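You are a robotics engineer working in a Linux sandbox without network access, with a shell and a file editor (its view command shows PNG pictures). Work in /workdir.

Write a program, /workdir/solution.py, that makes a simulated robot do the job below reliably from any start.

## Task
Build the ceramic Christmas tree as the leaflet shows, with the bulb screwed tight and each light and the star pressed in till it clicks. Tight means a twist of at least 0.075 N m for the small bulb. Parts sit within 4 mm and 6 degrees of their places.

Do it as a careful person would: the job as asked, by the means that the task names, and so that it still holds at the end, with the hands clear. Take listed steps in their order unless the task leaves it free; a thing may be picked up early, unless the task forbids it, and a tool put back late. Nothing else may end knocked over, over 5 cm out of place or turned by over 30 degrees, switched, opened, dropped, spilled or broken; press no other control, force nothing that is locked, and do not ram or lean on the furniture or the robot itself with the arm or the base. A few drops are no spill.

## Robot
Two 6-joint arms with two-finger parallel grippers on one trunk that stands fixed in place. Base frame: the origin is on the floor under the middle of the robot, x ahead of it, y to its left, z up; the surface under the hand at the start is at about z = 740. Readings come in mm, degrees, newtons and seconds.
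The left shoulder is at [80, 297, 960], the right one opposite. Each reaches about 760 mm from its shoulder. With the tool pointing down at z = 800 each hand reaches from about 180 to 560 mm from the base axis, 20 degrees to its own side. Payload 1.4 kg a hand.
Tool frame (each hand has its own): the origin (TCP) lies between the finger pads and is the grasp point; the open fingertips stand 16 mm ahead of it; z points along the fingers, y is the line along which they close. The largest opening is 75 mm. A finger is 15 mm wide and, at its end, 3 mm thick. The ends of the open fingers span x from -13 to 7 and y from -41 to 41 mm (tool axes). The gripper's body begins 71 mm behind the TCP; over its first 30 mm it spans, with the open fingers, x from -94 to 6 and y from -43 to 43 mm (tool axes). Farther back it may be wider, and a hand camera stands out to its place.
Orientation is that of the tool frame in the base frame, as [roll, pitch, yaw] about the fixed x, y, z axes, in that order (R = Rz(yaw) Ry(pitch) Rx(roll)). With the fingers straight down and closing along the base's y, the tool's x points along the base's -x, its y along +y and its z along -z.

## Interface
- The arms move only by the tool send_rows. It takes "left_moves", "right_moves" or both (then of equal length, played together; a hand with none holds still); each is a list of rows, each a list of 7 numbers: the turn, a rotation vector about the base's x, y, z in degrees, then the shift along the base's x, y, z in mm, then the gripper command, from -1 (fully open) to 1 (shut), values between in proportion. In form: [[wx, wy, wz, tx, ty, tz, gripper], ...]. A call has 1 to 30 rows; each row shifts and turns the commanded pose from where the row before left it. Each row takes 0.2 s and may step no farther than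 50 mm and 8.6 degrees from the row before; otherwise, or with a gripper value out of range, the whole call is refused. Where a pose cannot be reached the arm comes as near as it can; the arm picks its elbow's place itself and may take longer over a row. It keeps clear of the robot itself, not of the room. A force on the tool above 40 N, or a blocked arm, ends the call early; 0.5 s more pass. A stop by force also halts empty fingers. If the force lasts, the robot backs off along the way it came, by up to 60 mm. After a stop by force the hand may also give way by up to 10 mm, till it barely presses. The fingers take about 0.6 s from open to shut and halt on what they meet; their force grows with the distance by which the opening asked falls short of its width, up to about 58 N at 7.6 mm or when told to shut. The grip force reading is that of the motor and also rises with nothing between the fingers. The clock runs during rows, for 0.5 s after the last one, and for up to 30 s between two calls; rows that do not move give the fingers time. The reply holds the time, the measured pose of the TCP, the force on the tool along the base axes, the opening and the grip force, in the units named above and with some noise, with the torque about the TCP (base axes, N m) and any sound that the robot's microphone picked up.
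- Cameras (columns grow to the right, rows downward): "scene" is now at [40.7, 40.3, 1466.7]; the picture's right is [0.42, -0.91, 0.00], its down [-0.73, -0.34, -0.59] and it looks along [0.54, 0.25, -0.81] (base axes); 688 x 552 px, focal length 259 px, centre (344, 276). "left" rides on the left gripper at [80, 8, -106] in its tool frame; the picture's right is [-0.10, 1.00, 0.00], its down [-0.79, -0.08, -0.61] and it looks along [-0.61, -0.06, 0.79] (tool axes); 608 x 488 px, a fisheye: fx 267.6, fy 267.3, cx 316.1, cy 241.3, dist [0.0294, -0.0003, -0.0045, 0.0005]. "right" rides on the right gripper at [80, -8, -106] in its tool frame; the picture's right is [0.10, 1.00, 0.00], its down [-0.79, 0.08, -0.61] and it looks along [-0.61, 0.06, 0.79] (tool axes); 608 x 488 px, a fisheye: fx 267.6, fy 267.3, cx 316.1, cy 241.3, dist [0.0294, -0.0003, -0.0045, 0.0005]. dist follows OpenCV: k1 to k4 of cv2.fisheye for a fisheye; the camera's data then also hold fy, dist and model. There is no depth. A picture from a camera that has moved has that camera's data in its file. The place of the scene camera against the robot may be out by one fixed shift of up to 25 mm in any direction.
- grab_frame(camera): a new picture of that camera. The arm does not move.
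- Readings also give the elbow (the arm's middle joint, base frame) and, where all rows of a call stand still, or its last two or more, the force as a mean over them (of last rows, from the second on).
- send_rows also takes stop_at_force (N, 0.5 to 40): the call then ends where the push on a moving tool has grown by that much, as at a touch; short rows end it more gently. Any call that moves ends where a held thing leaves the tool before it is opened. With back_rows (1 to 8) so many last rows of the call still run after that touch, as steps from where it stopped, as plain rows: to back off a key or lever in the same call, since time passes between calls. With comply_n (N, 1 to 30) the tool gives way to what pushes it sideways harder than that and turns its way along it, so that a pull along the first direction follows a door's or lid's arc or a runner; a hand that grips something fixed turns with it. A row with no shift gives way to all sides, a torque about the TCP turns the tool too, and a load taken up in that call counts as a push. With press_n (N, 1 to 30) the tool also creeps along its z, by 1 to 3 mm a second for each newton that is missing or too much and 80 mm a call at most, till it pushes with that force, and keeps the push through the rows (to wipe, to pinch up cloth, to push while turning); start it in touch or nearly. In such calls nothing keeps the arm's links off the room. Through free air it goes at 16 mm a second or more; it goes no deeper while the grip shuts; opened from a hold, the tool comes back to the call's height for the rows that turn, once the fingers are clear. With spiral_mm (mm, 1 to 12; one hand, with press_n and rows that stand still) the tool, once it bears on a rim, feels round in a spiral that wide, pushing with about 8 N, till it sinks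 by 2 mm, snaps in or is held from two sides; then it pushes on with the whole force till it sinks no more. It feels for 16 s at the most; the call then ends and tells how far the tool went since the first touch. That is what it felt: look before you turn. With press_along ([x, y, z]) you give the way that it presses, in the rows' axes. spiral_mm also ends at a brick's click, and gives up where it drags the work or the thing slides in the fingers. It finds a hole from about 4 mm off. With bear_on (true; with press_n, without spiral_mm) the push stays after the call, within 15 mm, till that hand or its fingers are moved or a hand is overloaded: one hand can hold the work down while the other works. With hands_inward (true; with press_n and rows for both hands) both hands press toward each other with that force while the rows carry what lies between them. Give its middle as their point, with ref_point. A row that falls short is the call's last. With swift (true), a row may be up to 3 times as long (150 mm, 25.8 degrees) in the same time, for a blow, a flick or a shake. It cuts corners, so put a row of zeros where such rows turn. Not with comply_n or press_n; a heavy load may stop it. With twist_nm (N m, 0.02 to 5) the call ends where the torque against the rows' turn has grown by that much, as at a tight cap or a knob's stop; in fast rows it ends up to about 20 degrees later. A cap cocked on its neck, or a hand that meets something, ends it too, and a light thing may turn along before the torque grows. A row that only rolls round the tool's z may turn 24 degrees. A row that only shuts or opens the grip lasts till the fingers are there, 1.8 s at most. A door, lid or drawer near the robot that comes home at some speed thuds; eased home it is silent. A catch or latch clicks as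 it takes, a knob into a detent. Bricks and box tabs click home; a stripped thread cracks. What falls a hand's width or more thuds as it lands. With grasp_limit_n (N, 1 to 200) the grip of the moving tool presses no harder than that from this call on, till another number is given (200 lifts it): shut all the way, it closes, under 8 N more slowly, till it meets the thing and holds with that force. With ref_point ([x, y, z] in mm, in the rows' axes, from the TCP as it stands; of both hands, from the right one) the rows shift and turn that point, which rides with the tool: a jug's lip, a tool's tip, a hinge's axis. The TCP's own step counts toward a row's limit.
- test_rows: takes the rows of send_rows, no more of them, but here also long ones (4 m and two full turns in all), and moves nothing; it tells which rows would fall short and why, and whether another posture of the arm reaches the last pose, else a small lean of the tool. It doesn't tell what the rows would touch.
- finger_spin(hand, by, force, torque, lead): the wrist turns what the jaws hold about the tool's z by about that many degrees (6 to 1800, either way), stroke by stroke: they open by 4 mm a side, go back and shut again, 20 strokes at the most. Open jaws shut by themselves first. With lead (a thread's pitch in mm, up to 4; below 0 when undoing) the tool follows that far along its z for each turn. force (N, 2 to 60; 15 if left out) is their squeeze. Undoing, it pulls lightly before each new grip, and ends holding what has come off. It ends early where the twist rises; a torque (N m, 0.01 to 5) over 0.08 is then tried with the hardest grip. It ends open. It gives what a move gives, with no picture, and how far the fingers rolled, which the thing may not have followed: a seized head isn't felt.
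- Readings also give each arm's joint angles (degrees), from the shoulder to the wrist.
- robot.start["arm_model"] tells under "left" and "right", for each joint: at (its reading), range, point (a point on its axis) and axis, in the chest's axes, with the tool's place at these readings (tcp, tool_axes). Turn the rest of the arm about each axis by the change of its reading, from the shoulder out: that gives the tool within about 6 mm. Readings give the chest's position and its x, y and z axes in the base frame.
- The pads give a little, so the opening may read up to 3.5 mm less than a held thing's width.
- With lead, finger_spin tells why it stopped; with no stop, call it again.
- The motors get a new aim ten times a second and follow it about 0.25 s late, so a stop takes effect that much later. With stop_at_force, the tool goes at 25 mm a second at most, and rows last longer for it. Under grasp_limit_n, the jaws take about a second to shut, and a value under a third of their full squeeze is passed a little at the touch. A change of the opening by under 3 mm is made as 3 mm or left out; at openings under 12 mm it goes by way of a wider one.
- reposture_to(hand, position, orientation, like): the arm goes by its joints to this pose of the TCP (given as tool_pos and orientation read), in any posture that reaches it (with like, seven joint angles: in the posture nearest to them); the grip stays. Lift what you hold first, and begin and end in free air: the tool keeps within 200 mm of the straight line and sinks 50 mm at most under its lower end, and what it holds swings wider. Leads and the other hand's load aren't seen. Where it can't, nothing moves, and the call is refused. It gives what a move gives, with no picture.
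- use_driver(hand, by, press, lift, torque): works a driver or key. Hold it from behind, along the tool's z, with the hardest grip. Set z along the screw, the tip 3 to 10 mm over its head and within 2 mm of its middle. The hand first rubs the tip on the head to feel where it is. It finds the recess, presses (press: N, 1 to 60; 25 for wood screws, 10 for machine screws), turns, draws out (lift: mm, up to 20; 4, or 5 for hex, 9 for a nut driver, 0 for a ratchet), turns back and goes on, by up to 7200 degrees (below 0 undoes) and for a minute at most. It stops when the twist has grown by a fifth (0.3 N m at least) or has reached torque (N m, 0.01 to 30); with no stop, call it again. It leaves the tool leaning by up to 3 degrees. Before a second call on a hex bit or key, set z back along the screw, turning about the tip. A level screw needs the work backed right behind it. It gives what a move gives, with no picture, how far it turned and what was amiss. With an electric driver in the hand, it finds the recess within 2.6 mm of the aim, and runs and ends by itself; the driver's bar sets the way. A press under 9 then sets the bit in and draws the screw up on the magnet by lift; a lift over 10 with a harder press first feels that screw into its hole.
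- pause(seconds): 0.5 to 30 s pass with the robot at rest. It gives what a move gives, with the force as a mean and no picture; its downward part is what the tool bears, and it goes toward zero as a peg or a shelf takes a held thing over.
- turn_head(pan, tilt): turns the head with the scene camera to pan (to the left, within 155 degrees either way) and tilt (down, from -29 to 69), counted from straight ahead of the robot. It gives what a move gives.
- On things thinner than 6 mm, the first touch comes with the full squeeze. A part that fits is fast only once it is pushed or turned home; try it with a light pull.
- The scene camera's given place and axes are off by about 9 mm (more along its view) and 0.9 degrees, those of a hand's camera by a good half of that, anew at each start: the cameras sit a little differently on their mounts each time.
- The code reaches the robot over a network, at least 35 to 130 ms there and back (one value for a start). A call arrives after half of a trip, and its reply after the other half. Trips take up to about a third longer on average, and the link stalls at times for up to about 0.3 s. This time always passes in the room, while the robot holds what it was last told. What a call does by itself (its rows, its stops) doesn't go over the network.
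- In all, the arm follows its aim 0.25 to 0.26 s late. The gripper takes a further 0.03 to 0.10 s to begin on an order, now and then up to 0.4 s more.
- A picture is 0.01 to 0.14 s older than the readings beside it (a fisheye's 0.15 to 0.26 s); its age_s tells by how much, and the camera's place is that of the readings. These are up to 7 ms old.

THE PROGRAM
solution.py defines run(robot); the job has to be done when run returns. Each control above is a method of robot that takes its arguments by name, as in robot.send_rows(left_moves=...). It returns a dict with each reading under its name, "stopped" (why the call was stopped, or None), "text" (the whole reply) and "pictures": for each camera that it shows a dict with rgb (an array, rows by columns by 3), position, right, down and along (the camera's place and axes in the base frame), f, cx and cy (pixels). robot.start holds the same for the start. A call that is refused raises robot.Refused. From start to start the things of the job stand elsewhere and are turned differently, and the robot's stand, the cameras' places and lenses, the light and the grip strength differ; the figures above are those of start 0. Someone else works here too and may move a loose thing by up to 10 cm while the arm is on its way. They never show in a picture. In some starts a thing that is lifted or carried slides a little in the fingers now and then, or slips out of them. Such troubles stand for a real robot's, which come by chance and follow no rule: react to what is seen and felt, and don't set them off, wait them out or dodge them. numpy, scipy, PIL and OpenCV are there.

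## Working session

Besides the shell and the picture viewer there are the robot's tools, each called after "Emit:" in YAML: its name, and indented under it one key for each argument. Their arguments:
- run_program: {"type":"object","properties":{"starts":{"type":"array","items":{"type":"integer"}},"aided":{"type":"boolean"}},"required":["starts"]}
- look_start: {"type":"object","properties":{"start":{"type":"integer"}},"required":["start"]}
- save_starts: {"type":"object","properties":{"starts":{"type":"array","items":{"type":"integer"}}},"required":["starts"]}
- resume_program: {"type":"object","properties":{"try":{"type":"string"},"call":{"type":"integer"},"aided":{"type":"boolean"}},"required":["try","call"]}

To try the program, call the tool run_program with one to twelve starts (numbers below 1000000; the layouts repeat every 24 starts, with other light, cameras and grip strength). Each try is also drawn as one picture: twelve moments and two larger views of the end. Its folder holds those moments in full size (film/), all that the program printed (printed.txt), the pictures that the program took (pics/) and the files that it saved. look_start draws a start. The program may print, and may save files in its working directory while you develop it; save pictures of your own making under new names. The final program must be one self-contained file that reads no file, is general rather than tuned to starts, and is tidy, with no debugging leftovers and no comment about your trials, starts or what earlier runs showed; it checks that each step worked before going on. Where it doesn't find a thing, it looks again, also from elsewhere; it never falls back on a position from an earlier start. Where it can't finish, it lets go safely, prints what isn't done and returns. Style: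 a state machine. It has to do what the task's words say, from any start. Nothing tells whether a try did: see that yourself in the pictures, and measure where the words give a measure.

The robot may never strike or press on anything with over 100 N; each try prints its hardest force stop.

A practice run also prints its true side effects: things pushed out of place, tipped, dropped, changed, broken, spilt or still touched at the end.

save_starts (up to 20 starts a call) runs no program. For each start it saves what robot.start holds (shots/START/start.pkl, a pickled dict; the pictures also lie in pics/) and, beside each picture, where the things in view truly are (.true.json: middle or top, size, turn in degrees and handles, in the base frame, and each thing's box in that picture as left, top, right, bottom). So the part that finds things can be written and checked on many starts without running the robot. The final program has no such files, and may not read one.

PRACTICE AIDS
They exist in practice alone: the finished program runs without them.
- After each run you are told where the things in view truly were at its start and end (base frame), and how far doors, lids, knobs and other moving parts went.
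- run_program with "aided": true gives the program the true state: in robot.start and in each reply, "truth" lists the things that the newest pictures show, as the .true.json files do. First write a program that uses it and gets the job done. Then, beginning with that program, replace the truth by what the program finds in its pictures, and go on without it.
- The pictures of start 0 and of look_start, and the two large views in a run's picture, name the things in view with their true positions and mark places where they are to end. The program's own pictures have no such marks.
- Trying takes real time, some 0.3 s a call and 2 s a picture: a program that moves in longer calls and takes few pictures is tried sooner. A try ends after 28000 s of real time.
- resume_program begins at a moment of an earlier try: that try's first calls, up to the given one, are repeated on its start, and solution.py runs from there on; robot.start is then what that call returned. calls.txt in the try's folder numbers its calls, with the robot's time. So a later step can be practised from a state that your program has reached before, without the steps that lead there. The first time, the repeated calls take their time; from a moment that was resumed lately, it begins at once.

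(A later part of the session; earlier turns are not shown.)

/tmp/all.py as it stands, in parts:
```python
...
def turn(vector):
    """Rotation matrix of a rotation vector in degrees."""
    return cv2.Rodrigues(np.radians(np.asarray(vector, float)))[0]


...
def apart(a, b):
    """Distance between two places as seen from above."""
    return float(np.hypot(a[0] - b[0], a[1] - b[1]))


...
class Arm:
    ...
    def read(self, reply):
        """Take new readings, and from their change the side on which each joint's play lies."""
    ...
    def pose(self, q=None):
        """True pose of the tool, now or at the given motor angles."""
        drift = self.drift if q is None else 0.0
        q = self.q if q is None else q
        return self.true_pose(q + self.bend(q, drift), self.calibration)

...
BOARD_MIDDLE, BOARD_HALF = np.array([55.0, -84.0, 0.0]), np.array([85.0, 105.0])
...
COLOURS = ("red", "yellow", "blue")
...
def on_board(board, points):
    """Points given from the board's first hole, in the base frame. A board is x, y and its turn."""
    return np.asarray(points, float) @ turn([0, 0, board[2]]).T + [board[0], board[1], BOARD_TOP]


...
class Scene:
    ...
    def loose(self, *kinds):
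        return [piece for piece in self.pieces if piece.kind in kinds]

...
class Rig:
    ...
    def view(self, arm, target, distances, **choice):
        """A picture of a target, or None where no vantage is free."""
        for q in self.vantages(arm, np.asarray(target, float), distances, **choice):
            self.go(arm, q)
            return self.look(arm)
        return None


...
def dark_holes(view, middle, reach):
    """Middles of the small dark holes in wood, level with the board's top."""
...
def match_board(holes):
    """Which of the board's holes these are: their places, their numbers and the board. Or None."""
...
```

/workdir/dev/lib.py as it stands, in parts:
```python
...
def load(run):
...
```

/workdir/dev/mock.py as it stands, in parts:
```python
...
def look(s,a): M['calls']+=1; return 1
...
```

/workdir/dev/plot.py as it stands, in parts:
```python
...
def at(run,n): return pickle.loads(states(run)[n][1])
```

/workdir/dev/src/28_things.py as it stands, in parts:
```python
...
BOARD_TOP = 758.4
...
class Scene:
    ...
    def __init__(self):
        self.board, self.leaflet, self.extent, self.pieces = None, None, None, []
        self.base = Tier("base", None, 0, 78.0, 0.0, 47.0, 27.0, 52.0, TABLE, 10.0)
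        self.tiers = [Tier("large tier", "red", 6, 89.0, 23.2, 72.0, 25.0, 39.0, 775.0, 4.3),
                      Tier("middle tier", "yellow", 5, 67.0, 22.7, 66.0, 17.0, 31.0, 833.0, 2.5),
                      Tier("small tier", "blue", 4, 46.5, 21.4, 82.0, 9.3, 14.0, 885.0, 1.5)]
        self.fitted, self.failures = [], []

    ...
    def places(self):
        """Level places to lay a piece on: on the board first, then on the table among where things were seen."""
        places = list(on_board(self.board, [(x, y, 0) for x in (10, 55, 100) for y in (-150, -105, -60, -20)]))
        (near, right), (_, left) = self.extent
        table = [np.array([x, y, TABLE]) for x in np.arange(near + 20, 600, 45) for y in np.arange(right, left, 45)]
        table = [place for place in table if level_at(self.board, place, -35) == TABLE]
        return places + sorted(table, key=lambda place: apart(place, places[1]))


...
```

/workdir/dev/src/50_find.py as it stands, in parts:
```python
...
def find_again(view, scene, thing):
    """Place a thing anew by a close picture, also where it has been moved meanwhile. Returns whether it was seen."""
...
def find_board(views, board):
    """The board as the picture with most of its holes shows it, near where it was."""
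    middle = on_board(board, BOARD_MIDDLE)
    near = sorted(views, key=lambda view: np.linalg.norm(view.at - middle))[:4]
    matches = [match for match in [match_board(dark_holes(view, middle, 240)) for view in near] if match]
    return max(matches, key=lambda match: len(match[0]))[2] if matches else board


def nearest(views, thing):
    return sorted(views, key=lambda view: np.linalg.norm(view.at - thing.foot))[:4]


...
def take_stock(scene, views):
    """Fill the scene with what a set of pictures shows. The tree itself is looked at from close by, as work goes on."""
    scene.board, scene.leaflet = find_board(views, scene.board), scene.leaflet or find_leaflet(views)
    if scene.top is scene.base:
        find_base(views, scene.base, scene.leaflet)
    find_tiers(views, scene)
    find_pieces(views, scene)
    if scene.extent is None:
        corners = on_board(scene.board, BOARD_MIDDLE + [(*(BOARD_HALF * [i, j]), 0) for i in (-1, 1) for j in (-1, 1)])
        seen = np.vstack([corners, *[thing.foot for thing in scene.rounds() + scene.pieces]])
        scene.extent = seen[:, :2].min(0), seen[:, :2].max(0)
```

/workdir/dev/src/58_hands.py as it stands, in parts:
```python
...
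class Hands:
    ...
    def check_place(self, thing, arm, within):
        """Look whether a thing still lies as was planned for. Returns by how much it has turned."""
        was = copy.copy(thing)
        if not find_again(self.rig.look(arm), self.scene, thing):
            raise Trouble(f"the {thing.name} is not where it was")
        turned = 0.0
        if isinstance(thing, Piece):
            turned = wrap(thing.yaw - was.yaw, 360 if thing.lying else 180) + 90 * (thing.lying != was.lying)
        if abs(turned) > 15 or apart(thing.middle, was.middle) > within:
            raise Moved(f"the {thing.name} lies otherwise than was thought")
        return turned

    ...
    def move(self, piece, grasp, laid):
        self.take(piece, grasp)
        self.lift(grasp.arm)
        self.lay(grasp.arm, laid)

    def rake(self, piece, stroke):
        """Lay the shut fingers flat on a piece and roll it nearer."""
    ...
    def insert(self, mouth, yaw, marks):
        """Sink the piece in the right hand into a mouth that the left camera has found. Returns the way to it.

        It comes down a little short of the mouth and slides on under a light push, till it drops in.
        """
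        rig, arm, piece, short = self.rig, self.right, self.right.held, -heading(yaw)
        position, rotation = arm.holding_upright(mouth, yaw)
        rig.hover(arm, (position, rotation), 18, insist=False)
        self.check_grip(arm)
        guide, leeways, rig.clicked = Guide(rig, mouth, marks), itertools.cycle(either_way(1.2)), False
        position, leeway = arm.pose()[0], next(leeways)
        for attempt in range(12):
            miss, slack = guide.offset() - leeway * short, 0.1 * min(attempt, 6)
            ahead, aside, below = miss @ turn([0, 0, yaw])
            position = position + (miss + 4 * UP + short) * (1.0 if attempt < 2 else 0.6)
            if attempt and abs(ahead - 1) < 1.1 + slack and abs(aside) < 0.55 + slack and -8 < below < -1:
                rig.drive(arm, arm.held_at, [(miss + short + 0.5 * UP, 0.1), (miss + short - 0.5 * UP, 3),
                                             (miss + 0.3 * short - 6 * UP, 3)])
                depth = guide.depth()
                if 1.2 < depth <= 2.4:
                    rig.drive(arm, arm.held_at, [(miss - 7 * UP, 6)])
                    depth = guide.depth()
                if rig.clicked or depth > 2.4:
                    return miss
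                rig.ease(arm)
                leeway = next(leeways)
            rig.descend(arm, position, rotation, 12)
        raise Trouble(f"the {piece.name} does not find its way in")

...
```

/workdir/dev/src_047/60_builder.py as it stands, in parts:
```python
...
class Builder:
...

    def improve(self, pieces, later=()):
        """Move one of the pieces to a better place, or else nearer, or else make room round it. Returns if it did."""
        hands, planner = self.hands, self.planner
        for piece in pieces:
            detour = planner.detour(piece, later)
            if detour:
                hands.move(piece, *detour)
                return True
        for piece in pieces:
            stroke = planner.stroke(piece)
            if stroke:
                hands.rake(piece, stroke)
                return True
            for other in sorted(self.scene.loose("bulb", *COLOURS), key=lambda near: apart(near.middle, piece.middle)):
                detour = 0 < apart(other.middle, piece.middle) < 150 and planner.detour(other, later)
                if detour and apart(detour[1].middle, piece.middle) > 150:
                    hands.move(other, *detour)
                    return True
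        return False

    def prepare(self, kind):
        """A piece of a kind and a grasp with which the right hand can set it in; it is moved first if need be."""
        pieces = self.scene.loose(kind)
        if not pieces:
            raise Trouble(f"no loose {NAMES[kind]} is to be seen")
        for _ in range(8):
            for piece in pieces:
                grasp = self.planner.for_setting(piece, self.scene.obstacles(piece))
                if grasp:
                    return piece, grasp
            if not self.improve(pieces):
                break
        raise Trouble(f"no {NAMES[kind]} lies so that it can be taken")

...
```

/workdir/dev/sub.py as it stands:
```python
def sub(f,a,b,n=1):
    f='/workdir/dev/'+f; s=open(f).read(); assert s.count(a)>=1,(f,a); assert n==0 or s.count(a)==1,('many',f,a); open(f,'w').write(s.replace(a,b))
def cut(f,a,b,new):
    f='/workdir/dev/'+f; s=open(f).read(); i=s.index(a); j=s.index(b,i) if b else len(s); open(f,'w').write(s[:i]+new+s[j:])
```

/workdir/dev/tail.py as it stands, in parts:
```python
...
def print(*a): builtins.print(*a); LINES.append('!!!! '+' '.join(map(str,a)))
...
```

```bash
cd /workdir/dev; sed -n 1,85p src/40_calibrate.py; cat lib.py; cat sub.py; cat mock.py
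```

```text
# ---------------------------------------------------------------- calibration

FINGERTIPS = np.array([[5.5, -39.0, 16.0], [5.5, 39.0, 16.0]])


def wooden(rgb):
    red, green, blue = np.moveaxis(rgb, -1, 0)
    return (red > 1.4 * blue) & (red < 3.6 * blue) & (red > 1.08 * green) & (red < 1.7 * green)


def rough_board(view):
    """Middle of the largest stretch of wood on the table, or None."""
    rgb, points = view.plan(np.array([500.0, -20.0, BOARD_TOP]), 340, 4)
    _, labels, stats, _ = cv2.connectedComponentsWithStats(wooden(rgb).astype(np.uint8))
    areas = stats[1:, cv2.CC_STAT_AREA] * 16
    return points[labels == 1 + areas.argmax()].mean(0) if areas.max(initial=0) > 12000 else None


def dark_holes(view, middle, reach):
    """Middles of the small dark holes in wood, level with the board's top."""
    rgb, points = view.plan(np.r_[middle[:2], BOARD_TOP], reach, 1.0)
    ring = np.array([cv2.filter2D(rgb, -1, disc(8.0, 1.0, 5.0, k)) for k in range(6)]) + 1
    red = ring[..., 0]
    wood = wooden(ring).all(0) & (red.min(0) > 0.72 * red.max(0))
    score = 1 - cv2.filter2D(rgb[..., 0], -1, disc(2.8, 1.0)) / red.mean(0)
    return peaks(np.where(cv2.dilate(wood.astype(np.uint8), np.ones((3, 3))) > 0, score, 0), points, 0.22, 11)


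def match_board(holes):
    """Which of the board's holes these are: their places, their numbers and the board. Or None."""
    best, flat = None, holes[:, :2] @ [1, 1j]
    grid = BOARD_HOLES[:, :2] @ [1, 1j]
    for a in flat:
        for b in flat:
            scale = (b - a) / (grid[2] - grid[0])
            if not 0.82 < abs(scale) < 1.2 or abs(np.angle(scale, deg=True)) > 60:
                continue
            for origin in grid[[0, 1, 6, 7, 11]]:
                local = (flat - a) / scale + origin
                for limit in (11, 7, 3):
                    distance = np.abs(local[:, None] - grid)
                    number, near = distance.argmin(1), distance.min(1) < limit
                    if near.sum() < 10:
                        break
                    terms = np.c_[flat.real, flat.imag, np.ones(len(flat))]
                    local = terms @ np.linalg.lstsq(terms[near], grid[number[near]], rcond=None)[0]
                else:
                    if best is None or near.sum() > best[0].sum():
                        best = near, number
    if best is None:
        return None
    near, number = best
    seen, known = flat[near], grid[number[near]]
    angle = np.angle(np.sum((seen - seen.mean()) * np.conj(known - known.mean())))
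    origin = seen.mean() - known.mean() * np.exp(1j * angle)
    return holes[near], number[near], np.array([origin.real, origin.imag, np.degrees(angle)])


def fingertips(views):
    """Pixels of the two open fingers' ends: what stays dark in all the views. Or None."""
    top, left = 160, 200
    bright = np.sort([view.rgb.max(2)[top:300, left:440] for view in views], 0)[-2]
    bright = cv2.resize(bright, None, fx=4, fy=4, interpolation=cv2.INTER_CUBIC)
    dark = bright < (np.percentile(bright, 5) + np.median(bright)) / 2
    _, labels, stats, _ = cv2.connectedComponentsWithStats(dark.astype(np.uint8))
    tips = []
    for label in 1 + np.argsort(-stats[1:, cv2.CC_STAT_AREA])[:2]:
        rows, columns = np.nonzero(labels[:stats[label, cv2.CC_STAT_TOP] + 8] == label)
        tips.append([(columns.mean() - 1.5) / 4 + left, (rows.mean() - 1.5) / 4 + top])
    tips = np.array(sorted(tips))
    return tips if len(tips) == 2 and 115 < tips[1, 0] - tips[0, 0] < 175 else None


def viewpoints(arm, target, count):
    """Motor angles, as unlike each other as may be, from which the camera sees the target."""
    random, found = np.random.default_rng(0), []
    for _ in range(250):
        yaw = bearing(target - arm.foot) + random.uniform(-85, 85)
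        rotation = attitude(yaw, random.uniform(-15, 50), random.uniform(-25, 25))
        camera = target - unit(rotation @ [-0.22, 0, 1]) * random.uniform(200, 300)
        position = camera - rotation @ arm.mount()[0]
        if min(position[2], camera[2]) > 885 and position[0] < 540:
            q = arm.solve(position, rotation, spare=3)
import glob,pickle,json,os,sys
exec(compile(''.join(open(f).read() for f in sorted(glob.glob('/workdir/dev/src/*.py'))),'/tmp/all.py','exec'))
open('/tmp/all.py','w').write(''.join(open(f).read() for f in sorted(glob.glob('/workdir/dev/src/*.py'))))
np.set_printoptions(precision=2,suppress=True,linewidth=170)
CAL0={'left':[-0.22,0.84,-0.24,-3.9,-0.55,-0.45,0.97,0.64,0.39,-0.63,-0.07,-0.81,-16.36,1.22,0.88,0.07,-1.37],'right':[0.41,0.12,0.08,-1.53,1.58,-1.09,2.38,-1.28,-10.33,-0.41,-0.26,1.34,-7.46,2.03,-1.23,0.03,-1.17]}
def start(i): return pickle.load(open(f'/workdir/shots/{i}/start.pkl','rb'))
def picture(f):
    d=json.load(open(f[:-4]+'.json')); d['rgb']=cv2.imread(f)[...,::-1].copy(); return d
def arm0(name,st=0,cal=None):
    A=Arm(name,start(st)); A.calibration=np.array((cal or CAL0)[name]); return A
def views(run,cal=None,st=0):
    """View for every hand picture of an XRig run, with its log entry"""
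    log=[e for e in pickle.load(open(f'/workdir/runs/{run}/log.pkl','rb')) if 'pic' in e]
    fs=[f for f in sorted(glob.glob(f'/workdir/runs/{run}/pics/*.png')) if not os.path.basename(f).startswith('000')]
    fs=fs[len(fs)-len(log):]; out={}; A={n:arm0(n,st,cal) for n in('left','right')}
    for f,e in zip(fs,log):
        if e['pic']=='scene': continue
        a=A[e['pic']]; k=int(e['pic']=='right'); a.q=e['q'][k]; a.drift=e['drift'][k]
        v=View(picture(f),a); v.e=e; v.f=f; out[os.path.basename(f)[:-4]]=v
    return out
def loose_view(f,a):
    p=picture(f); Rt=picture_axes(p)@a.lens_axes.T; at=np.array(p['position'])-Rt@a.lens_at
    a.q=a.inverse(at,Rt,a.home)[0]; a.drift=np.zeros(6); v=View(p,a); v.f=f; return v
def loose_views(run,cal=None,st=0):
    A={n:arm0(n,st,cal) for n in('left','right')}
    for n in A: View(start(st)['pictures'][n],A[n])
    return {os.path.basename(f)[:-4]:loose_view(f,A[f[:-4].split('_')[-1]]) for f in sorted(glob.glob(f'/workdir/runs/{run}/pics/*.png')) if 'scene' not in f}
import types,io
_m=sys.modules.setdefault('sol',types.ModuleType('sol'))
for _c in (Builder,Rig,Arm,Scene,Tier,Piece,View,Obstacles,Hands,Planner,Grasp,Push): setattr(_m,_c.__name__,_c); _c.__module__='sol'
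def load(run):
    d=sorted(glob.glob(f'/workdir/runs/{run}*'),key=len)[0]; L=pickle.load(open(d+'/log.pkl','rb')); b=pickle.loads(L['states']['end'][1])
    fs=[f for f in sorted(glob.glob(d+'/pics/*.png'),key=lambda f:int(os.path.basename(f).split('_')[0])) if 'scene' not in f and not os.path.basename(f).startswith('000')]
    fs=fs[len(fs)-len(L['views']):]
    class Lazy:
        def __len__(s): return len(fs)
        def __getitem__(s,i):
            if isinstance(i,slice): return [s[k] for k in range(len(fs))[i]]
            e=L['views'][i]; a=getattr(b,e['arm']); v=View(picture(fs[i]),a); v.bent=e['bent']; v.place(); v.e=e; v.f=fs[i]; v.n=e['n']; return v
        def at(s,n): return s[[e['n'] for e in L['views']].index(n)]
        def log(s,n): return s.at(n+1)
        entries=L['views']
    return b,Lazy(),L['states']
def truth(st):
    T=[]
    for f in glob.glob(f'/workdir/shots/{st%24}/pics/*.true.json'):
        d=json.load(open(f))
        for t in (d['things'] if isinstance(d,dict) else d):
            if not any(t['centre']==u['centre'] for u in T): T.append(t)
    return T
def bgr(im): return np.ascontiguousarray(im[...,::-1].clip(0,255).astype(np.uint8))
def zoom(v,at,half=45,s=8,shapes=(),flip=True):
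    c=v.project(at).astype(int); im=bgr(v.rgb); im=cv2.copyMakeBorder(im,100,100,100,100,0)
    im=cv2.resize(im[c[1]+100-half:c[1]+100+half,c[0]+100-half:c[0]+100+half],None,fx=s,fy=s,interpolation=cv2.INTER_CUBIC)
    for k,(sh,o,ax) in enumerate(shapes):
        for p in v.project(outline(v,sh,o,ax)[0]): cv2.circle(im,tuple(((p-c+half+.5)*s).astype(int)),1,[(255,0,255),(0,255,255),(255,255,0),(0,255,0)][k%4],-1)
    return np.ascontiguousarray(im[::-1,::-1]) if flip else im
def sheet(ims,cols,f='/tmp/m.png'):
    ims=list(ims)+[np.zeros_like(ims[0])]*(-len(ims)%cols); cv2.imwrite(f,np.vstack([np.hstack(ims[i:i+cols]) for i in range(0,len(ims),cols)]))
Tier.__setstate__=lambda s,d: s.__dict__.update({'level': d['seat'] if d['stacked'] else TABLE, 'width': 2*d['collar'], **d})
Piece.__setstate__=lambda s,d: s.__dict__.update({"whole": FORMS.get(d["kind"], FORMS["light"])[0], **d})
def _sc(s,d):
    s.__dict__.update(d)
    if s.leaflet is not None and not isinstance(s.leaflet,Box): s.leaflet=Box(*s.leaflet,0.35)
    s.__dict__.setdefault('board_was',s.board)
Scene.__setstate__=_sc
Box.__module__='sol'; _m.Box=Box
def sub(f,a,b,n=1):
    f='/workdir/dev/'+f; s=open(f).read(); assert s.count(a)>=1,(f,a); assert n==0 or s.count(a)==1,('many',f,a); open(f,'w').write(s.replace(a,b))
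def cut(f,a,b,new):
    f='/workdir/dev/'+f; s=open(f).read(); i=s.index(a); j=s.index(b,i) if b else len(s); open(f,'w').write(s[:i]+new+s[j:])
# whole job against a kinematic mock: python3 mock.py LAYOUT... [flat|edge]
import lib,time,traceback
from plot import *
SC=pickle.load(open('/workdir/dev/scenes.pkl','rb')); G=lib.__dict__; M={}
def send(s,arm,aims,still,**o):
    M['calls']+=1+len(aims)//30; M['rows']+=len(aims)+still
    o=s.other(arm); ob=o.body(o.q)
    for q in aims[::2]+aims[-1:]:
        d=between_arms(arm.body(q),ob)
        if d<M['arm'][0]: M['arm']=(round(d),M['state'],arm.name)
    if isinstance(arm.held,Piece) and len(aims)>6:
        P=np.array([arm.pose(q)[0] for q in aims]); M.setdefault('carry',[]).append((arm.held.kind,arm.name,M['state'],len(aims),round(P[:,2].max()),round(P[:,2].mean()),round(P[-1,2]),round(P[:,0].min())))
    if aims: arm.aim=np.array(aims[-1]); arm.q=arm.aim-arm.torques(arm.aim,arm.weight*UP)/STIFFNESS
Rig.send=send
def jaws(s,arm,gap,force=200):
    M['calls']+=1; arm.gap=gap if gap else M.pop('w',0); return arm.gap
Rig.jaws=jaws
def drive(s,arm,*a): M['calls']+=1; s.clicked=True
Rig.drive=drive; Rig.press=drive
def look(s,a): M['calls']+=1; return 1
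Rig.look=look
Rig.call=lambda s,c,**k: dict(stopped='twist',text='')
Rig.pin=lambda s,a:None
_take=Hands.take
def take(s,t,g,**k): M['w']=4.5 if g.slide==-14 else t.width; return _take(s,t,g,**k)
Hands.take=take
_screw=Hands.screw
def screw(s,t): M['w']=21; return _screw(s,t)
Hands.screw=screw
_rake=Hands.rake
def rake(s,p,st): _rake(s,p,st); p.foot=p.foot+st.pull/2
Hands.rake=rake
Guide.offset=lambda s:s.near_mouth-s.rig.right.where(s.rig.right.held_at); Guide.depth=lambda s:5; Hands.check_hang=lambda s:None
G['find_again']=lambda *a:True; G['sight']=lambda v,c,sh,o,*a:(o,1.0); G['open_sockets']=lambda v,m,r:[m]; G['take_stock']=lambda *a:None
def mock(n,mode=None):
    sc,L,R=copy.deepcopy(SC[n]); b=Builder.__new__(Builder); b.scene=sc; b.left,b.right=L,R; b.planner=Planner(sc,L,R)
    b.rig=Rig.__new__(Rig); b.rig.scene=sc; b.rig.left,b.rig.right=b.rig.arms=(L,R); b.rig.clicked=False; b.hands=Hands(b.rig,sc)
    for a in (L,R): a.lag={1:np.zeros(6),-1:np.zeros(6)}; a.force=np.zeros(3); a.aim=a.q.copy()
    b.site=b.station=None; b.parts=b.steps=b.surveys=b.trims=b.turns=b.stops=0; b.troubles=[]; b.ready=False
    M.update(calls=0,rows=0,arm=(999,)); state='choose'; t0=time.time()
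    while state and len(b.troubles)<4:
        if state=='star' and mode:
            s=sc.loose('star')[0]; l=Piece.laid('star',np.array([330,100,0]) if mode=='flat' else on_board(sc.board,[30,-90,0]),37*n,TABLE if mode=='flat' else BOARD_TOP,mode=='edge'); s.foot,s.axes=l.foot,l.axes; mode=None
        M['state']=state; state=b.step(state)
    print(n,'%.0fs'%(time.time()-t0),state,M['calls'],M['rows'],M['arm'],flush=True)
    C=M.pop('carry',[]); print('   carries',len(C),'rows',sum(c[3] for c in C),'rows>880',sum(c[3] for c in C if c[5]>880),'high:',[c for c in C if c[4]>max(c[6]+25,860) or c[7]<215],flush=True)
if __name__=='__main__':
    for n in sys.argv[1:]:
        try: mock(int(n.split(':')[0]),(n.split(':')+[None])[1])
        except Exception: traceback.print_exc()
```

```bash
cd /workdir/dev; cat plot.py; cat tail.py; cat ex/guard.py
```

```text
from lib import *
def why(arm,pose,gap,ob,rise=45):
    p,R=pose; h=arm.hand(p+4*UP,R,gap); h[2*len(FINGER):,3]+=6; low=arm.solve(p,R,spare=4); high=None if low is None else arm.solve(p+rise*UP,R,low,spare=4)
    return round(ob.room(h),1), low is not None, high is not None and (round(ob.room(arm.body(high,gap))),round(ob.room(arm.body(low)[-6:])))
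def plot(sc,site=None,k=.45,title=''):
    im=np.full((int(750*k),int(1400*k),3),230,np.uint8); f=lambda p:(int((950-p[1])*k),int((900-p[0])*k))
    for t in [sc.base,*sc.tiers]:
        if t.foot is not None: cv2.circle(im,f(t.foot),int((t.ring+(7 if t.count else -6))*k),(0,120,0) if t.count else (120,120,120),2)
    if site is not None: cv2.circle(im,f(site),int(96*k),(255,0,255),1)
    for top,yaw,half,_ in sc.obstacles().boxes: cv2.polylines(im,[np.array([f(np.array(top)+turn([0,0,yaw])@[half[0]*i,half[1]*j,0]) for i,j in((1,1),(1,-1),(-1,-1),(-1,1))])],True,(0,80,160))
    for i,p in enumerate(sc.pieces):
        c=dict(red=(0,0,255),yellow=(0,190,220),blue=(255,0,0),bulb=(90,90,90),star=(0,140,255))[p.kind]
        cv2.line(im,f(p.foot),f(p.foot+p.length*p.axes[:,2]),c,4); cv2.circle(im,f(p.foot),2,(0,0,0),-1); cv2.putText(im,str(i),f(p.middle+[-25,-10,0]),0,.35,(0,0,0))
    cv2.putText(im,title,(5,15),0,.5,(0,0,0)); return im
def states(run):
    d=sorted(glob.glob(f'/workdir/runs/{run}*'),key=len)[0]; return pickle.load(open(d+'/log.pkl','rb'))['states']
def at(run,n): return pickle.loads(states(run)[n][1])


import pickle, time, traceback, base64
np.set_printoptions(precision=1,suppress=True,linewidth=170)
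class Counter:
    def __init__(s,robot,n): s.r=robot; s.n=n; s.Refused=robot.Refused; s.start=robot.start; s.last=robot.start
    def __getattr__(s,k):
        f=getattr(s.r,k)
        def g(**a):
            s.n+=1; t0=time.time(); r=f(**a); s.last=r; T=BOX.setdefault('T',{}).setdefault(k,[0,0]); T[0]+=1; T[1]+=round(time.time()-t0,1)
            if r.get('truth'): TRUTH[:]=r['truth'] if isinstance(r['truth'],list) else r['truth'].get('things',[])
            t=[l for l in r['text'].split('\n') if not l.startswith(('left_','right_','chest','head','time_s','left joints','right joints','stopped in','stops so far','taken'))]
            if t: say('   TEXT',' | '.join(t)[:260])
            return r
        return g
TRUTH=[]; VIEWS=[]; LINES=[]; BOX={}
def say(*a,loud=False):
    line='%4d '%BOX['c'].n+' '.join(str(np.round(x,1)) if isinstance(x,(float,np.floating)) else str(x) for x in a); LINES.append(line)
    if loud: builtins.print(line)
_look=Rig.look
def look(s,arm):
    v=_look(s,arm); VIEWS.append(dict(n=BOX['c'].n+1,arm=arm.name,bent=v.bent,cal=arm.calibration.copy(),gains=arm.gains,truth=list(TRUTH),state=BOX.get('state'))); return v
Rig.look=look
def freeze(b):
    r=b.rig.robot; b.rig.robot=None; s=pickle.dumps(b); b.rig.robot=r; return s
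def run(robot):
    state='calibrate'; BOX['c']=c=Counter(robot,RESUME[0] if 'RESUME' in globals() else 0); t0=time.time(); STATES={}
    if 'RESUME' in globals():
        import io
        class U(pickle.Unpickler):
            def find_class(s,m,n): return globals()[n] if n in('Builder','Rig','Arm','Scene','Tier','Piece','Push','Grasp','View','Obstacles','Hands','Planner','Box') else super().find_class(m,n)
        b=U(io.BytesIO(base64.b64decode(RESUME[2]))).load(); b.rig.robot=c; state=RESUME[1]
    else: b=Builder(c)
    BOX['b']=b
    try:
        while state:
            BOX['state']=state
            try: STATES[c.n]=(state,freeze(b))
            except Exception as e: say('freeze',e)
            say('==',state,'t',c.last.get('time_s'),'real',round(time.time()-t0))
            if 'STOP' in globals() and STOP(b,state): break
            state=b.step(state) if hasattr(b,'step') else getattr(b,state)()
    except Exception: say(traceback.format_exc()[-900:].replace('^','').replace('~',''),loud=True)
    finally:
        STATES['end']=STATES[c.n]=(state,freeze(b)) if c.n not in STATES else STATES[c.n]; STATES['end']=(state,freeze(b)); say('end',state,'real',round(time.time()-t0),{k:(v[0],round(v[1])) for k,v in BOX.get('T',{}).items()},loud=True)
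        pickle.dump(dict(views=VIEWS,states=STATES),open('log.pkl','wb')); open('log.txt','w').write('\n'.join(LINES)+'\n')
View.__getstate__=lambda s:{k:v for k,v in s.__dict__.items() if k!='rgb'}
def trace(cls,name,fmt):
    f=getattr(cls,name)
    def g(*a,**k):
        try: r=f(*a,**k)
        except Trouble: say('  '+name,'FAILED',BOX.pop('s','')); raise
        say('  '+name,fmt(r,*a,**k)); return r
    setattr(cls,name,g)
def near_truth(word,at,n=1):
    c=sorted([t for t in TRUTH if word in t['name']],key=lambda t:np.linalg.norm(np.array(t['centre'])-at))[:n]
    return [(t['centre'],t['yaw'],t['tilt'],t['foot_top_z']) for t in c]
trace(Rig,'jaws',lambda r,s,a,g,*x:'%s %g -> %.1f (%.0f N) F %s'%(a.name[0],g,r,BOX['c'].last[a.name+'_finger_force'],a.force))
trace(Hands,'lift',lambda r,s,a,*x:'%s gap %.1f F %s'%(a.name[0],a.gap,a.force))
trace(Rig,'descend',lambda r,s,a,p,R,*x,**k:'%s at %s err %s F %s'%(a.name[0],p,a.pose()[0]-p,a.force))
trace(Rig,'drive',lambda r,s,a,p,st,*x:'%s %s %g at %s F %s %s'%(a.name[0],st[-1][0],st[-1][1],a.where(p),a.force,near_truth(a.held.name.split()[0],a.where(p)) if a.held else ''))
trace(Rig,'reset',lambda r,s,a:'%s %s'%(a.name[0],a.aim-a.q))
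trace(Hands,'stand',lambda r,s,f,*x:'%s high %.1f'%(f,r))
_sight=sight
def sight(v,c,sh,o,*a):
    r=_sight(v,c,sh,o,*a); BOX.setdefault('s',[]).append('%s %s %.2f'%(c[0],r[0]-o,r[1])); return r
def _off(r,s):
    t=' | '.join(BOX.pop('s')); return 'miss %s mouth %s  %s'%(r@turn([0,0,BOX['b'].station+180]),s.near_mouth,t)
trace(Guide,'offset',_off)
trace(Guide,'depth',lambda r,*a:'%.1f %s'%(r,BOX.pop('s')))
_hang=Hands.check_hang
def check_hang(s):
    a=s.left.held_at.copy(); _hang(s); say('  hang',s.left.pose()[1]@(s.left.held_at-a))
Hands.check_hang=check_hang
trace(Hands,'screw',lambda r,s,t:'%s %s'%(t,r))
_fa=find_again
def find_again(v,sc,t):
    a,y=t.middle,t.yaw; r=_fa(v,sc,t); say('  again',t.name,r,t.middle,'d',t.middle-a,'yaw',t.yaw,round(t.yaw-y,1),near_truth(t.name.split()[0],t.middle)); return r
_take=Hands.take
def take(s,t,g,**k): say(' take',t.name,t.middle,g.arm.name,round(g.yaw),g.pitch,g.gap); return _take(s,t,g,**k)
Hands.take=take
import builtins
def print(*a): builtins.print(*a); LINES.append('!!!! '+' '.join(map(str,a)))
for _c in (Builder,Rig,Arm,Scene,Tier,Piece,View,Obstacles,Hands,Planner,Grasp,Push,Box):
    import sys,types
    _m=sys.modules.setdefault('sol',types.ModuleType('sol')); setattr(_m,_c.__name__,_c); _c.__module__='sol'
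Tier.__setstate__=lambda s,d: s.__dict__.update({'level': d['seat'] if d['stacked'] else TABLE, 'width': 2*d['collar'], **d})
Piece.__setstate__=lambda s,d: s.__dict__.update({"whole": FORMS.get(d["kind"], FORMS["light"])[0], **d})

T0=time.time()
def STOP(b,state): return len(b.troubles)>5 or time.time()-T0>7000
```

```bash
cd /workdir/dev; cat > t.py <<'EOF'
from sub import *
cut('src/60_builder.py','    def improve(self','    def prepare(self','''    def improve(self, pieces, later=()):
        """Move one of the pieces to a better place, or make room round it, or roll it nearer. Returns if it did."""
        hands, planner = self.hands, self.planner
        for piece in pieces:
            detour = planner.detour(piece, later)
            if detour:
                hands.move(piece, *detour)
                return True
        for piece in pieces:
            for other in sorted(self.scene.loose("bulb", *COLOURS), key=lambda near: apart(near.middle, piece.middle)):
                detour = 0 < apart(other.middle, piece.middle) < 150 and planner.detour(other, later)
                if detour and apart(detour[1].middle, piece.middle) > 150:
                    hands.move(other, *detour)
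                    return True
            stroke = planner.stroke(piece)
            if stroke:
                hands.rake(piece, stroke)
                return True
        return False

''')
sub('src/58_hands.py','''        position, leeway = arm.pose()[0], next(leeways)
''','''        start = position = arm.pose()[0]
        leeway = next(leeways)
''')
sub('src/58_hands.py','''            if attempt and abs(ahead - 1) < 1.1''','''            if apart(position, start) > 22:
                break
            if attempt and abs(ahead - 1) < 1.1''')
EOF
python3 t.py; grep -h "miss \[" /workdir/runs/047_start2*/log.txt | awk '{print $4,$5,$6,$7}' | tr -d '[]' | awk '{d=sqrt($1*$1+$2*$2); if (d>9) print d}' | sort -n | tail -20 | tr '\n' ' '
```

```text
9.13017 9.48103 9.82344 10.9622 11.086 11.7171 13.3015 13.5004 14.9215 # NOTES (dev only)
```

```bash
cd /workdir/dev; cat > t.py <<'EOF'
from plot import *
import time,re
for run in sys.argv[1:]:
    b,V,S=load(run); keys=sorted(k for k in S if k!='end')
    log=open(glob.glob(f'/workdir/runs/{run}*')[0]+'/log.txt').read().splitlines()
    ns=[int(l.split()[0]) for l in log if ' again ' in l and ('light' in l or 'star' in l or 'bulb' in l)]
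    board=None; out=[]
    for n in ns:
        try: v=V.at(n+1)
        except ValueError: continue
        if board is None: board=at(run,max(k for k in keys if k<=n)).scene.board; b0=board.copy()
        mid=on_board(board,BOARD_MIDDLE); t0=time.time()
        if np.linalg.norm(mid-v.at)>330: out.append('-'); continue
        H=dark_holes(v,mid,130); m=match_board(H)
        if m: d=on_board(m[2],BOARD_MIDDLE)-on_board(b0,BOARD_MIDDLE); out.append('%s%d(%.0f,%.0f,%.1f)'%(v.e['arm'][0],len(m[0]),d[0],d[1],m[2][2]-b0[2])); board=m[2]
        else: out.append('x%d'%len(H))
    print(run,' '.join(out),'%.1fs'%(time.time()-t0))
EOF
python3 t.py 047_start200 047_start203 047_start211 047_start205
```

```text
047_start200 l14(-2,2,-0.0) - l13(1,2,0.3) x10 r10(-0,-0,0.3) r13(-1,-1,-0.2) r11(-1,0,0.1) r13(-2,1,0.1) r14(1,2,-0.4) x0 r14(-1,1,-1.1) r14(0,3,-0.2) x5 r14(2,6,-0.0) r14(3,5,0.1) r13(2,7,-0.0) x4 x9 x1 x11 x0 r10(6,13,-0.6) x1 x9 - r11(8,15,-0.8) r14(10,15,-1.2) l14(13,18,-1.3) r11(13,18,-1.2) - r14(16,20,-2.1) - 0.0s
047_start203 - x1 r10(-2,-1,0.0) x4 x3 r11(-2,-0,0.0) x1 r12(-2,1,-0.2) x9 r10(-3,-0,0.1) - r11(-3,0,-0.1) r13(2,2,-1.2) x9 r14(1,3,-0.7) x9 r10(1,2,-0.8) r12(6,4,-1.9) r10(5,4,-1.5) x9 r10(6,6,-1.9) x0 x7 r14(7,8,-2.2) x6 x7 - r13(8,9,-1.9) x7 r14(9,7,-2.5) r12(11,8,-2.5) 0.1s
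047_start211 - - l11(1,-3,-0.4) x0 r10(-1,-0,-0.1) x10 r11(2,1,-0.8) r11(2,1,-0.6) x7 x2 x9 r14(-3,-1,-0.8) x0 r12(-3,1,-0.4) x2 r12(2,4,-0.2) r13(7,4,-0.4) x7 x3 r13(9,6,0.3) l13(12,10,1.1) r10(10,8,1.1) - r11(14,9,1.3) x8 r15(15,9,1.2) x8 r14(16,11,1.2) x0 r14(17,11,1.0) r13(21,13,1.3) r12(20,14,1.4) 0.1s
047_start205 x5 - x0 x1 x2 x0 x10 r12(1,2,-0.4) x6 r15(-1,1,-0.7) x8 x4 l12(1,8,-1.2) r15(0,2,-1.1) - r15(0,2,-1.0) x0 x5 r12(0,-28,-1.6) r13(-2,6,-1.4) r12(-3,8,-1.2) x0 r15(-1,9,-1.7) x0 r14(1,13,-1.2) l10(7,17,-1.0) r11(5,15,-1.3) x8 r11(5,16,-1.1) - x8 - x8 r13(12,22,-0.6) r12(12,21,-1.0) 0.1s
```

```bash
cd /workdir/dev; cat > t.py <<'EOF'
from sub import *
sub('src/50_find.py','''def nearest(views, thing):''','''def follow_board(view, scene):
    """Note by a close picture where the board has crept under the fingers, and the pieces on it with it."""
    was, middle = scene.board, on_board(scene.board, BOARD_MIDDLE)
    board = find_board([view], was) if np.linalg.norm(middle - view.at) < 330 else was
    if apart(on_board(board, BOARD_MIDDLE), middle) < 12:
        scene.board, spin = board, turn([0, 0, board[2] - was[2]])
        for piece in [piece for piece in scene.pieces if piece.middle[2] > BOARD_TOP]:
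            piece.foot, piece.axes = on_board(board, BOARD_MIDDLE) + spin @ (piece.foot - middle), spin @ piece.axes


def nearest(views, thing):''')
sub('src/50_find.py','''        scene.extent = seen[:, :2].min(0), seen[:, :2].max(0)''','''        scene.extent, scene.board_was = (seen[:, :2].min(0), seen[:, :2].max(0)), scene.board''')
sub('src/28_things.py','''        self.board, self.leaflet, self.extent, self.pieces = None, None, None, []''','''        self.board, self.board_was, self.leaflet, self.extent, self.pieces = None, None, None, None, []''')
cut('src/28_things.py','''        """Level places to lay a piece on''','''        places = list(on_board''','''        """Level places to lay a piece on, among where things were seen: first the board, unless that has crept far."""
''')
sub('src/28_things.py','''        return places + sorted(table, key=lambda place: apart(place, places[1]))''','''        table.sort(key=lambda place: apart(place, places[1]))
        crept = apart(on_board(self.board, BOARD_MIDDLE), on_board(self.board_was, BOARD_MIDDLE))
        return places + table if crept < 25 else table + places''')
sub('src/58_hands.py','''        was = copy.copy(thing)
        if not find_again(self.rig.look(arm), self.scene, thing):''','''        view = self.rig.look(arm)
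        follow_board(view, self.scene)
        was = copy.copy(thing)
        if not find_again(view, self.scene, thing):''')
sub('mock.py',"G['find_again']=","G['follow_board']=lambda *a:None; G['find_again']=")
sub('mock.py',"    M.update(calls=0","    if mode=='crept': sc.board_was=sc.board+[40,0,0]; mode=None\n    M.update(calls=0")
EOF
python3 t.py; grep -n "def grasp" -A10 src/28_things.py | head -12; grep -h -A6 " take .* light .* -35 " /workdir/runs/047_start200/log.txt | grep -v TEXT | cut -c1-150 | sed -n 1,24p
```

```text
68:    def grasp(self, yaw, pitch, slide=0.0):
69-        """Pose of the tool that takes it, slide mm toward its tip. Where it lies, the fingers go down to its level."""
70-        rotation, middle = attitude(yaw, pitch), self.middle + slide * self.axes[:, 2]
71-        if not self.lying:
72-            return middle - rotation @ ([0, 0, 10] if self.kind == "star" else [0.5, 0, 14]), rotation
73-        position = middle - rotation @ [np.clip(pitch / 5, 0, 6), 0, 16]
74-        position[2] = self.middle[2] - self.radius - (FINGER[:, :3] @ rotation[2] - FINGER[:, 3]).min()
75-        return position, rotation
76-
77-    def bulk(self):
78-        """Balls that cover it, in its own axes."""
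--
 290  take red light [458.  -15.7 764.2] right -54 -35 28.7
 291   jaws r 50 -> 49.6 (0 N) F [ 0.   0.9 -0.1]
 293   again red light True [455.5 -16.2 764.2] d [-2.5 -0.4  0. ] yaw -54.1 0.3 [([449.0, -12.0, 765.0], -144.0, 90, [757.0, 773.0])]
 294   jaws r 28.7 -> 28.6 (0 N) F [ 1.4 -0.8 -0.4]
 295   descend r at [460.9 -23.6 775.1] err [-0.7 -1.3  0.3] F [ 2.  -1.3  4.3]
 296   jaws r 0 -> 10.6 (54 N) F [-3.3 -1.9  3.5]
 297   lift r gap 10.6 F [ 0.8  0.3 -1. ]
--
 337  take red light [ 304.1 -254.6  745.9] right -79 -35 28.7
 338   jaws r 50 -> 49.6 (0 N) F [-0.1 -0.5 -1. ]
 340   again red light True [ 302.3 -254.5  745.9] d [-1.7  0.1  0. ] yaw -78.8 -0.3 [([299.0, -252.0, 746.0], -78.0, 90, [740.0, 752.0])]
 341   jaws r 28.7 -> 28.6 (0 N) F [0.  0.8 0.1]
 342   descend r at [ 304.1 -263.5  756.7] err [-1.9 -0.6  1.5] F [-2.  -3.   7.4]
 344   jaws r 0 -> 10.6 (54 N) F [ 0.2 -0.7  0.1]
 345   lift r gap 10.6 F [-0.2  0.  -1.7]
--
 384  take red light [ 347.6 -189.3  745.9] right 131 -35 28.7
 385   jaws r 50 -> 50.0 (0 N) F [ 0.2  0.4 -0.2]
 388   again red light True [ 346.6 -189.7  745.9] d [-1.  -0.3  0. ] yaw 130.8 -0.3 [([341.0, -185.0, 746.0], 131.0, 90, [740.0, 752.0])]
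 389   jaws r 28.7 -> 29.0 (0 N) F [ 0.1 -0.4  1.5]
 390   descend r at [ 340.6 -182.7  756.7] err [-1.  -3.2  0.5] F [-3.6  1.1  5.5]
 391   jaws r 0 -> 10.4 (54 N) F [-0.5  0.1  2.4]
 392   lift r gap 10.3 F [ 0.3  0.2 -0.5]
--
```

```bash
cd /workdir/dev; cat > t.py <<'EOF'
import glob,re,collections
import numpy as np
D=collections.defaultdict(list)
for f in sorted(glob.glob('/workdir/runs/04[567]_start*/log.txt')):
    cur=None
    for l in open(f):
        m=re.search(r' take (.*?) \[.*\] (\w+) (-?\d+) (-?\d+) ',l)
        if m: cur=(m[1].replace('red ','').replace('yellow ','').replace('blue ',''),int(m[4])); F=None
        m=re.search(r' descend . at .* F \[(.*)\]',l)
        if m and cur: F=float(m[1].split()[2])
        m=re.search(r' jaws . 0 -> ([\d.]+)',l)
        if m and cur: D[cur].append((float(m[1]),F if F is not None else np.nan)); cur=None
for k in sorted(D):
    a=np.array(D[k]); print(k,len(a),np.percentile(a[:,0],[0,5,50,95,100]).round(1),'Fz',np.nanpercentile(a[:,1],[0,10,50,90,100]).round(1))
EOF
python3 t.py
```

```text
('base', 20) 25 [52.2 52.2 53.2 53.6 53.6] Fz [-0.2  0.1  0.9  4.8  8.2]
('bulb', -35) 35 [20.3 20.3 20.5 20.6 20.8] Fz [-0.4  0.9  2.8  5.4  9.7]
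('bulb', -25) 2 [20.2 20.2 20.3 20.4 20.4] Fz [ 3.3  4.3  8.2 12.1 13.1]
('bulb', -10) 2 [20.5 20.5 20.5 20.5 20.5] Fz [5.4 5.4 5.5 5.6 5.6]
('bulb', 10) 20 [20.4 20.4 20.7 21.  21.8] Fz [-0.2  0.2  1.   3.3  5.3]
('bulb', 25) 4 [20.5 20.6 21.2 22.4 22.6] Fz [0.1 0.5 2.4 6.8 8.3]
('bulb', 35) 2 [20.5 20.5 20.6 20.7 20.7] Fz [0.6 0.7 1.  1.3 1.4]
('bulb', 45) 1 [50.2 50.2 50.2 50.2 50.2] Fz [1.1 1.1 1.1 1.1 1.1]
('large tier', 20) 32 [48.  48.1 48.8 49.5 49.6] Fz [-0.3  0.1  0.6  1.1  1.7]
('large tier', 25) 183 [ 7.2 49.3 49.5 49.7 49.8] Fz [-0.6  0.   0.6  1.2  6.7]
('light', -35) 253 [ 0.  10.1 10.5 10.7 10.9] Fz [-0.2  1.2  3.4  5.5 16.5]
('light', -25) 173 [10.1 10.3 10.5 10.7 10.9] Fz [-0.2  0.9  3.7  6.5  9.1]
('light', -10) 15 [10.4 10.4 10.6 10.8 10.9] Fz [-0.4  0.7  3.9  7.9 11. ]
('light', 10) 201 [ 3.5 10.4 10.5 10.7 39.2] Fz [-0.6  0.3  1.2  6.6 14.3]
('light', 25) 67 [10.2 10.4 10.5 10.7 39.4] Fz [-0.6  0.1  0.9  6.2 18.7]
('light', 35) 55 [10.1 10.3 10.5 39.3 39.3] Fz [-0.3  0.3  1.3  6.7 16.7]
('light', 45) 36 [ 0.   0.  10.4 39.2 39.3] Fz [-0.3  0.1  1.4  6.8  7.4]
('light', 50) 16 [ 0.   0.  10.4 39.3 39.3] Fz [-0.2  0.1  0.6  3.   4. ]
('light', 55) 2 [10.4 10.4 10.4 10.4 10.4] Fz [0.  0.1 0.4 0.7 0.8]
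('middle tier', 20) 31 [ 0.  31.8 33.1 33.3 33.4] Fz [-0.4 -0.2  0.7  1.1  1.4]
('middle tier', 25) 147 [32.4 32.5 33.  33.4 50.8] Fz [-0.7 -0.1  0.5  1.2  1.6]
('middle tier', 30) 1 [32.8 32.8 32.8 32.8 32.8] Fz [0.8 0.8 0.8 0.8 0.8]
('small tier', 20) 2 [19.6 19.6 19.8 20.  20. ] Fz [0.8 0.8 0.9 1.  1. ]
('small tier', 25) 83 [16.9 17.1 18.  20.  21.2] Fz [-0.8  0.   0.5  1.2  1.9]
('small tier', 30) 7 [16.1 16.3 17.2 18.6 18.7] Fz [-0.4 -0.3  0.7  1.   1.2]
('small tier', 40) 8 [16.4 16.6 17.2 19.9 19.9] Fz [-0.7 -0.6  0.   1.   1.4]
('small tier', 50) 6 [16.7 16.8 17.2 18.6 18.8] Fz [-0.3 -0.   0.6  0.8  0.9]
('small tier', 55) 4 [16.6 16.6 17.  17.2 17.2] Fz [-0.1 -0.   0.2  0.6  0.7]
('small tier', 65) 3 [17.1 17.1 17.2 17.3 17.3] Fz [0.7 0.8 1.1 1.2 1.2]
('small tier', 70) 2 [16.4 16.4 16.8 17.3 17.3] Fz [0.9 0.9 1.1 1.3 1.3]
('small tier', 78) 1 [17. 17. 17. 17. 17.] Fz [0.5 0.5 0.5 0.5 0.5]
('star', -17) 1 [7.3 7.3 7.3 7.3 7.3] Fz [0. 0. 0. 0. 0.]
('star', 55) 18 [6.6 7.  7.4 7.6 7.6] Fz [0.2 0.3 0.7 1.3 1.7]
```

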